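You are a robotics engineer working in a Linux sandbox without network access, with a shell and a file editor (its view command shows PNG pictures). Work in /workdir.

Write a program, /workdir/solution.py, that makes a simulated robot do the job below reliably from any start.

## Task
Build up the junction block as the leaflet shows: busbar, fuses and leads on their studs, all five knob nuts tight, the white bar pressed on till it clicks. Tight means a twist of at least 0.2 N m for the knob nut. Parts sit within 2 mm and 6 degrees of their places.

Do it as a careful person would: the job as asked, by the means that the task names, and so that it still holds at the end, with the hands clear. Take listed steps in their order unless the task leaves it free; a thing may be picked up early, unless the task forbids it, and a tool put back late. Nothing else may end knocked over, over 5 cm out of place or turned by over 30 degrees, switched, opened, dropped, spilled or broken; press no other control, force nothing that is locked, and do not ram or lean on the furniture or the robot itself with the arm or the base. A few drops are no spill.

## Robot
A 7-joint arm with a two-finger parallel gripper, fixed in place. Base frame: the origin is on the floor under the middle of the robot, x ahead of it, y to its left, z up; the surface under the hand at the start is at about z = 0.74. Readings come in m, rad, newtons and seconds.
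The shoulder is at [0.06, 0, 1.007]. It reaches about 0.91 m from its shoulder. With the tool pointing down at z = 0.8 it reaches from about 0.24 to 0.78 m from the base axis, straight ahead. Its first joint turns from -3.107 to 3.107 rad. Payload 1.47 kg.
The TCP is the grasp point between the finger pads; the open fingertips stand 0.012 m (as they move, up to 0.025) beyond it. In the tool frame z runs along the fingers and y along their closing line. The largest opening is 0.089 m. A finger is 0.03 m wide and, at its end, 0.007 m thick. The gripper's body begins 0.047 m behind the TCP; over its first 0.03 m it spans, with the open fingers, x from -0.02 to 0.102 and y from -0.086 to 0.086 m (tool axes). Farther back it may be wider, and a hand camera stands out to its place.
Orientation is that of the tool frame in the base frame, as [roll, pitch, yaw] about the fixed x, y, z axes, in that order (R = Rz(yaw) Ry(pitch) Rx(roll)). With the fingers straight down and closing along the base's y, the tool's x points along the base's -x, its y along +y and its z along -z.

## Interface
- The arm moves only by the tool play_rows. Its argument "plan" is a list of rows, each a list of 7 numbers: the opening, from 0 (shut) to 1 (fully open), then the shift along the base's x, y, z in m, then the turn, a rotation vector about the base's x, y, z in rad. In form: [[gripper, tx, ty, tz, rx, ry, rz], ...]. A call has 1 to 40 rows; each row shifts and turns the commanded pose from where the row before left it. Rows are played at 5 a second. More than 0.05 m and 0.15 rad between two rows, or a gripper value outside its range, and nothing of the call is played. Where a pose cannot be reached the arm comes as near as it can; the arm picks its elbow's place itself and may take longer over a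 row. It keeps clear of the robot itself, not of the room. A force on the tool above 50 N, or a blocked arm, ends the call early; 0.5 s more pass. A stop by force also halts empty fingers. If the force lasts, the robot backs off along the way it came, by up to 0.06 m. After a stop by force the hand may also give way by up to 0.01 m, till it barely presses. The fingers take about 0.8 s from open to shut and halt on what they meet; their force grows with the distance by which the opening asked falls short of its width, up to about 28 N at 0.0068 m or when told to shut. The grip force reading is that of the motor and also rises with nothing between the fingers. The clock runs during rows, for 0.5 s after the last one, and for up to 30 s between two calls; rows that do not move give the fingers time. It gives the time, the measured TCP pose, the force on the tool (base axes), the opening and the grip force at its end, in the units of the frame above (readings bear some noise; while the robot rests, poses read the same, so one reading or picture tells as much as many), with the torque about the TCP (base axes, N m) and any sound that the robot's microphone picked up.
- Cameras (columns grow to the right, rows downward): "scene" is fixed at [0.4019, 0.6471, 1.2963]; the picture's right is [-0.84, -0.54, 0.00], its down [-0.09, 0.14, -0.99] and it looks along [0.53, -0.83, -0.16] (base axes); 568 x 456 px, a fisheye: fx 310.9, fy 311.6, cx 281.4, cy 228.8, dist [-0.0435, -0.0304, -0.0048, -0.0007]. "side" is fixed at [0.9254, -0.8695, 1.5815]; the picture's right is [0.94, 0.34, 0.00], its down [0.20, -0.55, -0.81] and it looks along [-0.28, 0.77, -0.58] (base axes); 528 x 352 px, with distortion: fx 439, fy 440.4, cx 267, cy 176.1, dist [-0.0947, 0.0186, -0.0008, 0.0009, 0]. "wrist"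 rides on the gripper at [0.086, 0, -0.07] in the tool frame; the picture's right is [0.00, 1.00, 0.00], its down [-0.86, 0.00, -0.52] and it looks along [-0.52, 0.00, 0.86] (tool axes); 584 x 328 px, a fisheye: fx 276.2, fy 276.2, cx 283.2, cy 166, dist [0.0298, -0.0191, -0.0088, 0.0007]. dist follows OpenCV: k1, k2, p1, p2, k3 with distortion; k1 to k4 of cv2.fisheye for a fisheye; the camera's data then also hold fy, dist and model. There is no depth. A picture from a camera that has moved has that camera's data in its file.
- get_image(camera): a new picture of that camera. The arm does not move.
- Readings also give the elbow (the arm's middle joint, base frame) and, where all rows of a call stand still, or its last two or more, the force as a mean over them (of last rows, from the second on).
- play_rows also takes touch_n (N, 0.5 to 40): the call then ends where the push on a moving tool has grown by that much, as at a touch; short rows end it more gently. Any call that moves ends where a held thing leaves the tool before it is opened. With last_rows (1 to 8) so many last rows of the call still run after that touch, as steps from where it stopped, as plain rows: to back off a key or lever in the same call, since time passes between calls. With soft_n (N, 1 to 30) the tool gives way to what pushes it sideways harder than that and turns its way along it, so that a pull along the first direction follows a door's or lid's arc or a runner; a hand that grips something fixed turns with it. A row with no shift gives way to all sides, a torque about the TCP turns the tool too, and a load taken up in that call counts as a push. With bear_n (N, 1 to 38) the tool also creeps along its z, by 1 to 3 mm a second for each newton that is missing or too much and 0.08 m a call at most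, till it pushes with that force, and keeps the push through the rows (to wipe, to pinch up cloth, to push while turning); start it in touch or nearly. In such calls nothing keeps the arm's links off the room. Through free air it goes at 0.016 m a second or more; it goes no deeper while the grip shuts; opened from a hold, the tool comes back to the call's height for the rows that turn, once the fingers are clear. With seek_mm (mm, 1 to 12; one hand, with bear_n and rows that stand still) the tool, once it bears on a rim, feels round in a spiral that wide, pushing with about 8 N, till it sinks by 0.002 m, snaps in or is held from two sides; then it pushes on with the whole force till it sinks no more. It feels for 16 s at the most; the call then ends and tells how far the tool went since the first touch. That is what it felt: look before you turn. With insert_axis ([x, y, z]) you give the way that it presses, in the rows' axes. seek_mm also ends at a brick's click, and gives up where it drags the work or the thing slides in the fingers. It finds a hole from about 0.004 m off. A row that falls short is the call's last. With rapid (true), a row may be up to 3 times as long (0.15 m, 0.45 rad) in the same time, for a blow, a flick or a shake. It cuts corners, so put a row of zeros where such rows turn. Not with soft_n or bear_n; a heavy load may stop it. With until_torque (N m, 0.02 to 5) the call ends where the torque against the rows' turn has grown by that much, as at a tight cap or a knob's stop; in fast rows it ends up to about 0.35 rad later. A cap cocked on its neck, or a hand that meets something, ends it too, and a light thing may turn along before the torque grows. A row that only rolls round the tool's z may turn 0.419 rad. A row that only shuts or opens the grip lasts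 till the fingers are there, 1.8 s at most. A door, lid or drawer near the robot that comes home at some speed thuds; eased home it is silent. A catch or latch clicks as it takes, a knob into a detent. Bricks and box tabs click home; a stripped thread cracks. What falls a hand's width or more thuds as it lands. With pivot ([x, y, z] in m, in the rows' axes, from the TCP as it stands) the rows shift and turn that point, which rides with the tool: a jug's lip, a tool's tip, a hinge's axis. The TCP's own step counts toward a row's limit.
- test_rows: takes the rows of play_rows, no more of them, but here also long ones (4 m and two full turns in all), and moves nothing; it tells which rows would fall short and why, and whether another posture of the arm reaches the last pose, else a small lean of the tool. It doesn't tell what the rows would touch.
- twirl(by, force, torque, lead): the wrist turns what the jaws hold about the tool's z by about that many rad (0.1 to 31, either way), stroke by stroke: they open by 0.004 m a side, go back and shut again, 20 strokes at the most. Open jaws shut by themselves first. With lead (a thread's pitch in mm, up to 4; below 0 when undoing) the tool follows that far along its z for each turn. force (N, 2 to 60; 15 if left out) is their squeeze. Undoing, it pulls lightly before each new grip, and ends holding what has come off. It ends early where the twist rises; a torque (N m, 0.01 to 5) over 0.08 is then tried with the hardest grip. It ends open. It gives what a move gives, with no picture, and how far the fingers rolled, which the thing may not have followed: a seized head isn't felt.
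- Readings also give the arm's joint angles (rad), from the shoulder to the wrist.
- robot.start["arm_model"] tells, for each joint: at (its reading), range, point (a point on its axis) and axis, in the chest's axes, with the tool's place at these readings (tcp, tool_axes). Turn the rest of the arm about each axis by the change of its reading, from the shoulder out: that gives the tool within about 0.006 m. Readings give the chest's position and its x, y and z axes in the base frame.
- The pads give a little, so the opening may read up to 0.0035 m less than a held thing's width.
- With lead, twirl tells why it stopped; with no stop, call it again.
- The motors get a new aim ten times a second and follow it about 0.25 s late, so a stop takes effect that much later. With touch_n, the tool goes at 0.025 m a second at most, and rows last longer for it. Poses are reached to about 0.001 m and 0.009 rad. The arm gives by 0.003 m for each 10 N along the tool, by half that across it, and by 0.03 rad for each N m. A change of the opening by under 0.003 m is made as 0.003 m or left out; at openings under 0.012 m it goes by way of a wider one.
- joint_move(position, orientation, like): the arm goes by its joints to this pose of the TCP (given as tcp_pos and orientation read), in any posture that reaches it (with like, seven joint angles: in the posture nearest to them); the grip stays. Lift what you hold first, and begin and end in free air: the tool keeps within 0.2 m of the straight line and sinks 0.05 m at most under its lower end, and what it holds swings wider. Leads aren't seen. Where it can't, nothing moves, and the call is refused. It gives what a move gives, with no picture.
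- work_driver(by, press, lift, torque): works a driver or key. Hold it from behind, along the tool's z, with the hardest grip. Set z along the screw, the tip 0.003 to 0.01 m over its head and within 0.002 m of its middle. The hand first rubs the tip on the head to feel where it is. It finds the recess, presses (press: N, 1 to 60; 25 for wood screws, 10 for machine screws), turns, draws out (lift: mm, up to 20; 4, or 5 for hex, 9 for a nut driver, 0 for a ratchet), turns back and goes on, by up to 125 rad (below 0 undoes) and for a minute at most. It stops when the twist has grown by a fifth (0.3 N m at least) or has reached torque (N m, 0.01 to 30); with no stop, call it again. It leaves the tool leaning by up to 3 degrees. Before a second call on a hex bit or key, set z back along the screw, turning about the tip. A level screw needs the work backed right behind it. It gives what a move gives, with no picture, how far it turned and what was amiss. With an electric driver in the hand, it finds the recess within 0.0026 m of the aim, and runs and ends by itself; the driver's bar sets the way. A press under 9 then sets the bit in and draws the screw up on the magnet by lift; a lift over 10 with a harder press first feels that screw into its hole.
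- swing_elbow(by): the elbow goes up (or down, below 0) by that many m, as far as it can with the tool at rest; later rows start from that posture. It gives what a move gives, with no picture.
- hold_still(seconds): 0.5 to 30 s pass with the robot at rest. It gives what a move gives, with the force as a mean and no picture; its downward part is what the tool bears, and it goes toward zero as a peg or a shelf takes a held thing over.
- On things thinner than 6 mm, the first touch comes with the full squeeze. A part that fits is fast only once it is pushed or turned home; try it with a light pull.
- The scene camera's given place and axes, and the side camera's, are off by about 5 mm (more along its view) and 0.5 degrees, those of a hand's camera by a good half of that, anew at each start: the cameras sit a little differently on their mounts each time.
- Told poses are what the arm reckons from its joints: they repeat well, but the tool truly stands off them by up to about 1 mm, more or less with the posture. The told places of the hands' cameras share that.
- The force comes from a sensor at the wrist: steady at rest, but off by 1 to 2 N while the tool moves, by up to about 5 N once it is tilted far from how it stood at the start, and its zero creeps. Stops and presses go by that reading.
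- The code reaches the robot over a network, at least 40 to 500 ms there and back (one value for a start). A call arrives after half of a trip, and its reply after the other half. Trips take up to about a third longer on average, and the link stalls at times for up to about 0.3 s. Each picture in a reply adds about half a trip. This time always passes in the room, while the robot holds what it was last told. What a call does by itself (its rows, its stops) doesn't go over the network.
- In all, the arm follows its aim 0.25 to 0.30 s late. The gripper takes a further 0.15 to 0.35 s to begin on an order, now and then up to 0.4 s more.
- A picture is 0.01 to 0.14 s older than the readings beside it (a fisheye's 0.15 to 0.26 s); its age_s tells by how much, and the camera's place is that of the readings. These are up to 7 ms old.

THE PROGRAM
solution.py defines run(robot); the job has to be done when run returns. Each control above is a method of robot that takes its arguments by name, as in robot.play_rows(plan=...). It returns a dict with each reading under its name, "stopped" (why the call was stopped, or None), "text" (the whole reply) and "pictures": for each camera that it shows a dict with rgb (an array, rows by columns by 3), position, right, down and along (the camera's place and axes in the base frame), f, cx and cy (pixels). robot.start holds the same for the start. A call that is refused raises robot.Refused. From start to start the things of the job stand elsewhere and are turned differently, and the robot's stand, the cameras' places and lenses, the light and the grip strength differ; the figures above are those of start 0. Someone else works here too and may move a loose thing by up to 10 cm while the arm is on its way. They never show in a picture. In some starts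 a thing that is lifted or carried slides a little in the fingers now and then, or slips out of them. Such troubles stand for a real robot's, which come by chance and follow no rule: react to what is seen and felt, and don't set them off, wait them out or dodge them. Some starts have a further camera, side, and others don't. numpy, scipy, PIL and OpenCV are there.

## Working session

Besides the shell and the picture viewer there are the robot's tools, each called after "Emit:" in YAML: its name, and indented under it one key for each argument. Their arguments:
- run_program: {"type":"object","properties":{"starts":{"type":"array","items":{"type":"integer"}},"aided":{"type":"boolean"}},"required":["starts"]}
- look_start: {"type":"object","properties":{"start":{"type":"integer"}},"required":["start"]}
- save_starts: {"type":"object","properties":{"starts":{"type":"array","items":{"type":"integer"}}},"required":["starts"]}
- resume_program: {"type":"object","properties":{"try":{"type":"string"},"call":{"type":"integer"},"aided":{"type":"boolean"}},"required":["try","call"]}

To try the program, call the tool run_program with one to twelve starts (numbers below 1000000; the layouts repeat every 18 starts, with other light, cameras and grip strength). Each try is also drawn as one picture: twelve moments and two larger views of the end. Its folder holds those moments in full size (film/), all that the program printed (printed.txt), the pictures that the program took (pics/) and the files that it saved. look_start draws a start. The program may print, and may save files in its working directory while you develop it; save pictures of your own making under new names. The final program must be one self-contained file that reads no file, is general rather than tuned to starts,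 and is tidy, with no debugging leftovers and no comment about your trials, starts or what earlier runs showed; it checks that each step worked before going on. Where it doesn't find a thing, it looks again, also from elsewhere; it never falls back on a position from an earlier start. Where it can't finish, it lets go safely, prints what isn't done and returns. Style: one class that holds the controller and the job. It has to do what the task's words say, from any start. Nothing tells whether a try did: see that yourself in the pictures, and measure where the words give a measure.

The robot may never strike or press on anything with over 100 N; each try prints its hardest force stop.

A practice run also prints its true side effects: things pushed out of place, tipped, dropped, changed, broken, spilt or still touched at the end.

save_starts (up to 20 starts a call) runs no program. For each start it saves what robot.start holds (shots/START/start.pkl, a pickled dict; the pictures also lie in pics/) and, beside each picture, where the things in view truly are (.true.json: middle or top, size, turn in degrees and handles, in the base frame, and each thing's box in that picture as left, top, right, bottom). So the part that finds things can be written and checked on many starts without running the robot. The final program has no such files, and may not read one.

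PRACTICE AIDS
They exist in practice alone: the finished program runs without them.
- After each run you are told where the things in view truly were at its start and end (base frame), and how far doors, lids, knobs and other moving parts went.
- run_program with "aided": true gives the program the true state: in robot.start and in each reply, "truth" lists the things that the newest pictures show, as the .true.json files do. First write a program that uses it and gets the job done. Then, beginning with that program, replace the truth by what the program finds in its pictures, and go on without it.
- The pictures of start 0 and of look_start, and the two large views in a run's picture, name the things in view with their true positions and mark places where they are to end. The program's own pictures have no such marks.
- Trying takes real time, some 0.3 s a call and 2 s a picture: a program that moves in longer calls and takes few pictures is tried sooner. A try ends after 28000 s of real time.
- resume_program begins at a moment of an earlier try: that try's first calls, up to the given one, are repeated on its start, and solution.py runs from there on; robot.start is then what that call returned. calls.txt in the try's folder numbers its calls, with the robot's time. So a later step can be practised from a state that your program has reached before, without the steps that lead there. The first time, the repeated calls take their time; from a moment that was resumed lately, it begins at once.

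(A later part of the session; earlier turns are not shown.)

Emit:
run_program:
  starts: [6,4,5,8,10,16]
  aided: true

```text
start 6: the program ran to its end; ended at 1182 s after 659 calls; force stops 0; side effects: none; picture: runs/011_start6/film.png
truly, at the start (base frame, m): copper busbar middle [0.546, -0.252, 0.759], turned -96.0 degrees; yellow strip fuse middle [0.354, -0.177, 0.747], turned 79.0 degrees; blue strip fuse middle [0.461, -0.51, 0.747], turned 42.0 degrees; red battery lead middle [0.498, 0.44, 0.746], turned 98.0 degrees; yellow battery lead middle [0.406, 0.155, 0.746], turned 154.0 degrees; blue battery lead middle [0.463, 0.335, 0.746], turned 84.0 degrees; knob nut middle [0.629, -0.16, 0.754], turned -132.0 degrees; knob nut middle [0.653, -0.064, 0.754], turned 130.0 degrees; knob nut middle [0.306, -0.362, 0.754], turned -172.0 degrees; knob nut middle [0.653, -0.26, 0.754], turned 81.0 degrees; knob nut middle [0.368, -0.088, 0.754], turned -73.0 degrees; white clamp bar middle [0.654, 0.169, 0.747], turned 85.0 degrees; green strip fuse middle [0.4, -0.28, 0.747], turned -90.0 degrees; nut board middle [0.52, -0.249, 0.749], turned -96.0 degrees
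truly, at the end (base frame, m): copper busbar middle [0.596, 0.0, 0.781], turned 90.0 degrees; yellow strip fuse middle [0.571, 0.055, 0.787], turned 90.0 degrees; blue strip fuse middle [0.571, -0.055, 0.787], turned 90.0 degrees; red battery lead middle [0.508, 0.0, 0.789], turned -90.0 degrees; yellow battery lead middle [0.482, 0.055, 0.791], turned -90.0 degrees; blue battery lead middle [0.482, -0.055, 0.791], turned -90.0 degrees; knob nut middle [0.595, 0.0, 0.8], turned 24.0 degrees; knob nut middle [0.595, 0.055, 0.798], turned -97.0 degrees; knob nut middle [0.545, -0.055, 0.801], turned 7.0 degrees; knob nut middle [0.545, 0.055, 0.801], turned -102.0 degrees; knob nut middle [0.595, -0.055, 0.798], turned 90.0 degrees; white clamp bar middle [0.46, 0.0, 0.806], turned 90.0 degrees; nut board middle [0.52, -0.249, 0.749], turned -96.0 degrees; green strip fuse middle [0.4, -0.28, 0.747], turned -90.0 degrees; leaflet middle [0.804, -0.018, 0.873], turned -85.0 degrees
busbar: a move ended early (stopped in row 8: the held thing left the tool; the commanded pose is now the measured one)
blue lead: a move ended early (stopped in row 5: the held thing left the tool; the commanded pose is now the measured one)
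nut: a move ended early (stopped in row 5: the held thing left the tool; the commanded pose is now the measured one)
The junction block is built up.

start 4: the program ran to its end; ended at 1392 s after 654 calls; force stops 0; side effects: none; picture: runs/011_start4/film.png
truly, at the start (base frame, m): copper busbar middle [0.367, -0.551, 0.759], turned -135.0 degrees; yellow strip fuse middle [0.236, -0.355, 0.747], turned 112.0 degrees; blue strip fuse middle [0.319, -0.28, 0.747], turned 53.0 degrees; red battery lead middle [0.608, -0.158, 0.746], turned -129.0 degrees; yellow battery lead middle [0.718, -0.119, 0.746], turned 66.0 degrees; blue battery lead middle [0.765, 0.022, 0.746], turned -111.0 degrees; knob nut middle [0.65, -0.467, 0.754], turned -134.0 degrees; knob nut middle [0.547, -0.503, 0.754], turned -158.0 degrees; knob nut middle [0.274, -0.67, 0.754], turned -169.0 degrees; knob nut middle [0.318, -0.372, 0.754], turned -141.0 degrees; knob nut middle [0.481, -0.519, 0.754], turned -79.0 degrees; white clamp bar middle [0.815, -0.258, 0.747], turned -130.0 degrees; green strip fuse middle [0.262, -0.445, 0.747], turned -135.0 degrees; nut board middle [0.348, -0.532, 0.749], turned -135.0 degrees
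truly, at the end (base frame, m): copper busbar middle [0.598, -0.385, 0.781], turned -135.0 degrees; yellow strip fuse middle [0.619, -0.329, 0.787], turned 45.0 degrees; blue strip fuse middle [0.542, -0.407, 0.787], turned 45.0 degrees; red battery lead middle [0.536, -0.323, 0.789], turned -135.0 degrees; yellow battery lead middle [0.556, -0.267, 0.791], turned -135.0 degrees; blue battery lead middle [0.479, -0.344, 0.791], turned -135.0 degrees; knob nut middle [0.601, -0.311, 0.801], turned 143.0 degrees; knob nut middle [0.637, -0.347, 0.798], turned -112.0 degrees; knob nut middle [0.523, -0.389, 0.801], turned 2.0 degrees; knob nut middle [0.559, -0.424, 0.798], turned 96.0 degrees; knob nut middle [0.598, -0.386, 0.8], turned -8.0 degrees; white clamp bar middle [0.502, -0.29, 0.806], turned -135.0 degrees; green strip fuse middle [0.262, -0.445, 0.747], turned -135.0 degrees; nut board middle [0.348, -0.532, 0.749], turned -135.0 degrees; leaflet middle [0.73, -0.561, 0.873], turned -141.0 degrees
nut: a move ended early (stopped in row 27: the held thing left the tool; the commanded pose is now the measured one)
The junction block is built up.

start 5: the program ran to its end; ended at 106 s after 46 calls; force stops 0; side effects: none; picture: runs/011_start5/film.png
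truly, at the start (base frame, m): copper busbar middle [0.723, -0.162, 0.759], turned -71.0 degrees; yellow strip fuse middle [0.591, -0.25, 0.747], turned 176.0 degrees; blue strip fuse middle [0.487, -0.041, 0.747], turned -145.0 degrees; red battery lead middle [0.664, 0.405, 0.746], turned -97.0 degrees; yellow battery lead middle [0.525, 0.272, 0.746], turned 127.0 degrees; blue battery lead middle [0.559, 0.594, 0.746], turned 71.0 degrees; knob nut middle [0.712, 0.002, 0.754], turned 75.0 degrees; knob nut middle [0.587, -0.182, 0.753], turned 110.0 degrees; knob nut middle [0.717, -0.03, 0.754], turned 173.0 degrees; knob nut middle [0.489, 0.175, 0.754], turned -5.0 degrees; knob nut middle [0.595, -0.321, 0.754], turned 12.0 degrees; white clamp bar middle [0.728, 0.545, 0.747], turned 52.0 degrees; green strip fuse middle [0.55, -0.13, 0.747], turned -90.0 degrees; nut board middle [0.698, -0.171, 0.749], turned -71.0 degrees
truly, at the end (base frame, m): copper busbar middle [0.723, -0.162, 0.759], turned -71.0 degrees; yellow strip fuse middle [0.591, -0.25, 0.747], turned 176.0 degrees; blue strip fuse middle [0.487, -0.041, 0.747], turned -145.0 degrees; red battery lead middle [0.664, 0.405, 0.746], turned -97.0 degrees; yellow battery lead middle [0.525, 0.272, 0.746], turned 127.0 degrees; blue battery lead middle [0.559, 0.594, 0.746], turned 71.0 degrees; knob nut middle [0.712, 0.002, 0.754], turned 75.0 degrees; knob nut middle [0.587, -0.182, 0.753], turned 110.0 degrees; knob nut middle [0.717, -0.03, 0.754], turned 173.0 degrees; knob nut middle [0.489, 0.175, 0.754], turned -5.0 degrees; knob nut middle [0.595, -0.321, 0.754], turned 12.0 degrees; white clamp bar middle [0.728, 0.545, 0.747], turned 52.0 degrees; leaflet middle [0.953,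 0.155, 0.873], turned -101.0 degrees; green strip fuse middle [0.55, -0.13, 0.747], turned -90.0 degrees; nut board middle [0.698, -0.171, 0.749], turned -71.0 degrees
n()
    ~~~~~~~^^
  File "solution.py", line 1264, in run
    self.install(*self.to_do[0])
    ~~~~~~~~~~~~^^^^^^^^^^^^^^^^
  File "solution.py", line 1226, in install
    part = self.next_part(name)
  File "solution.py", line 1217, in next_part
    self.find_parts(self.look_around())
    ~~~~~~~~~~~~~~~^^^^^^^^^^^^^^^^^^^^
  File "solution.py", line 838, in find_parts
    gain = mosaic(views, area, self.scenery())[0]
           ~~~~~~^^^^^^^^^^^^^^^^^^^^^^^^^^^^^
  File "solution.py", line 321, in mosaic
    for layers in total]
                  ^^^^^
TypeError: 'int' object is not iterable

start 8: the program ran to its end; ended at 1234 s after 658 calls; force stops 0; side effects: none; picture: runs/011_start8/film.png
truly, at the start (base frame, m): copper busbar middle [0.405, -0.444, 0.759], turned -141.0 degrees; yellow strip fuse middle [0.261, -0.586, 0.747], turned -35.0 degrees; blue strip fuse middle [0.497, -0.522, 0.747], turned 146.0 degrees; red battery lead middle [0.78, 0.139, 0.746], turned 74.0 degrees; yellow battery lead middle [0.616, 0.026, 0.746], turned -174.0 degrees; blue battery lead middle [0.727, -0.083, 0.746], turned 65.0 degrees; knob nut middle [0.682, -0.185, 0.762], turned -106.0 degrees; knob nut middle [0.229, -0.422, 0.754], turned 165.0 degrees; knob nut middle [0.506, -0.09, 0.754], turned 93.0 degrees; knob nut middle [0.473, -0.346, 0.757], turned 12.0 degrees; knob nut middle [0.695, -0.343, 0.754], turned -119.0 degrees; white clamp bar middle [0.785, -0.219, 0.747], turned -117.0 degrees; green strip fuse middle [0.297, -0.339, 0.747], turned -135.0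 degrees; nut board middle [0.388, -0.423, 0.749], turned -141.0 degrees
truly, at the end (base frame, m): copper busbar middle [0.633, -0.279, 0.781], turned -135.0 degrees; yellow strip fuse middle [0.655, -0.223, 0.787], turned -135.0 degrees; blue strip fuse middle [0.577, -0.301, 0.787], turned -135.0 degrees; red battery lead middle [0.571, -0.218, 0.789], turned -135.0 degrees; yellow battery lead middle [0.592, -0.16, 0.791], turned -135.0 degrees; blue battery lead middle [0.514, -0.238, 0.791], turned -135.0 degrees; knob nut middle [0.633, -0.28, 0.8], turned 28.0 degrees; knob nut middle [0.636, -0.205, 0.801], turned -6.0 degrees; knob nut middle [0.594, -0.318, 0.798], turned 58.0 degrees; knob nut middle [0.558, -0.283, 0.801], turned 53.0 degrees; knob nut middle [0.672, -0.241, 0.798], turned -121.0 degrees; white clamp bar middle [0.537, -0.184, 0.806], turned -135.0 degrees; nut board middle [0.388, -0.423, 0.749], turned -141.0 degrees; green strip fuse middle [0.297, -0.339, 0.747], turned -135.0 degrees; leaflet middle [0.77, -0.464, 0.873], turned -138.0 degrees
nut: a move ended early (stopped in row 14: the held thing left the tool; the commanded pose is now the measured one)
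bar: a move ended early (stopped in row 5: the held thing left the tool; the commanded pose is now the measured one)
The junction block is built up.

start 10: the program ran to its end; ended at 1196 s after 652 calls; force stops 0; side effects: none; picture: runs/011_start10/film.png
truly, at the start (base frame, m): copper busbar middle [0.423, -0.516, 0.759], turned -130.0 degrees; yellow strip fuse middle [0.152, -0.486, 0.747], turned 129.0 degrees; blue strip fuse middle [0.353, -0.232, 0.747], turned 49.0 degrees; red battery lead middle [0.537, -0.046, 0.746], turned -24.0 degrees; yellow battery lead middle [0.841, 0.058, 0.746], turned 44.0 degrees; blue battery lead middle [0.756, -0.052, 0.746], turned 48.0 degrees; knob nut middle [0.401, -0.347, 0.754], turned -157.0 degrees; knob nut middle [0.213, -0.411, 0.754], turned 58.0 degrees; knob nut middle [0.171, -0.553, 0.754], turned 43.0 degrees; knob nut middle [0.405, -0.472, 0.762], turned 154.0 degrees; knob nut middle [0.338, -0.361, 0.754], turned -107.0 degrees; white clamp bar middle [0.885, -0.158, 0.747], turned -106.0 degrees; green strip fuse middle [0.262, -0.375, 0.747], turned -135.0 degrees; nut board middle [0.402, -0.499, 0.749], turned -130.0 degrees
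truly, at the end (base frame, m): copper busbar middle [0.599, -0.315, 0.781], turned -135.0 degrees; yellow strip fuse middle [0.618, -0.258, 0.787], turned 45.0 degrees; blue strip fuse middle [0.541, -0.336, 0.787], turned 45.0 degrees; red battery lead middle [0.535, -0.253, 0.789], turned -135.0 degrees; yellow battery lead middle [0.557, -0.196, 0.791], turned -135.0 degrees; blue battery lead middle [0.479, -0.273, 0.791], turned -135.0 degrees; knob nut middle [0.637, -0.276, 0.798], turned 56.0 degrees; knob nut middle [0.601, -0.24, 0.801], turned -38.0 degrees; knob nut middle [0.523, -0.318, 0.801], turned -59.0 degrees; knob nut middle [0.598, -0.315, 0.8], turned 42.0 degrees; knob nut middle [0.559, -0.354, 0.798], turned 102.0 degrees; white clamp bar middle [0.885, -0.158, 0.747], turned -106.0 degrees; parts bin middle [1.156, -0.081, 0.79], turned -137.0 degrees; leaflet middle [0.79, -0.492, 0.873], turned -134.0 degrees
bar: it cannot be gripped where it lies
bar: it cannot be gripped where it lies
bar: it cannot be gripped where it lies
bar: it cannot be gripped where it lies
bar: it cannot be gripped where it lies
bar: it cannot be gripped where it lies
bar: it cannot be gripped where it lies
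bar: it cannot be gripped where it lies
bar: it cannot be gripped where it lies
bar: it cannot be gripped where it lies
bar: it cannot be gripped where it lies
bar: it cannot be gripped where it lies
Stopped: bar: it cannot be gripped where it lies. Not done: bar

start 16: the program ran to its end; ended at 1223 s after 688 calls; force stops 0; side effects: none; picture: runs/011_start16/film.png
truly, at the start (base frame, m): copper busbar middle [0.655, 0.175, 0.759], turned -52.0 degrees; yellow strip fuse middle [0.393, 0.177, 0.747], turned 128.0 degrees; blue strip fuse middle [0.333, 0.261, 0.747], turned -179.0 degrees; red battery lead middle [0.19, 0.509, 0.746], turned 141.0 degrees; yellow battery lead middle [0.309, 0.662, 0.746], turned 5.0 degrees; blue battery lead middle [0.152, 0.68, 0.746], turned 150.0 degrees; knob nut middle [0.685, 0.261, 0.754], turned 91.0 degrees; knob nut middle [0.574, 0.027, 0.754], turned 155.0 degrees; knob nut middle [0.578, 0.361, 0.762], turned 121.0 degrees; knob nut middle [0.554, 0.475, 0.754], turned 163.0 degrees; knob nut middle [0.633, 0.404, 0.754], turned 129.0 degrees; white clamp bar middle [0.229, 0.406, 0.747], turned -105.0 degrees
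truly, at the end (base frame, m): copper busbar middle [0.492, 0.421, 0.781], turned -45.0 degrees; yellow strip fuse middle [0.435, 0.443, 0.787], turned 135.0 degrees; blue strip fuse middle [0.513, 0.365, 0.787], turned 135.0 degrees; red battery lead middle [0.43, 0.359, 0.789], turned -45.0 degrees; yellow battery lead middle [0.373, 0.38, 0.791], turned -45.0 degrees; blue battery lead middle [0.45, 0.302, 0.791], turned -45.0 degrees; knob nut middle [0.417, 0.424, 0.801], turned 9.0 degrees; knob nut middle [0.495, 0.346, 0.801], turned 106.0 degrees; knob nut middle [0.492, 0.421, 0.8], turned 126.0 degrees; knob nut middle [0.453, 0.46, 0.798], turned -158.0 degrees; knob nut middle [0.53, 0.382, 0.798], turned 147.0 degrees; white clamp bar middle [0.396, 0.325, 0.806], turned 135.0 degrees; green strip fuse middle [0.552, 0.085, 0.747], turned -45.0 degrees; nut board middle [0.634, 0.159, 0.749], turned -52.0 degrees; leaflet middle [0.673, 0.58, 0.873], turned -51.0 degrees
nut: a move ended early (stopped in row 17: the held thing left the tool; the commanded pose is now the measured one)
The junction block is built up.
```

```bash
cd /workdir; ls runs | tail -7
```

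```text
010_start6
011_start10
011_start16
011_start4
011_start5
011_start6
011_start8
```

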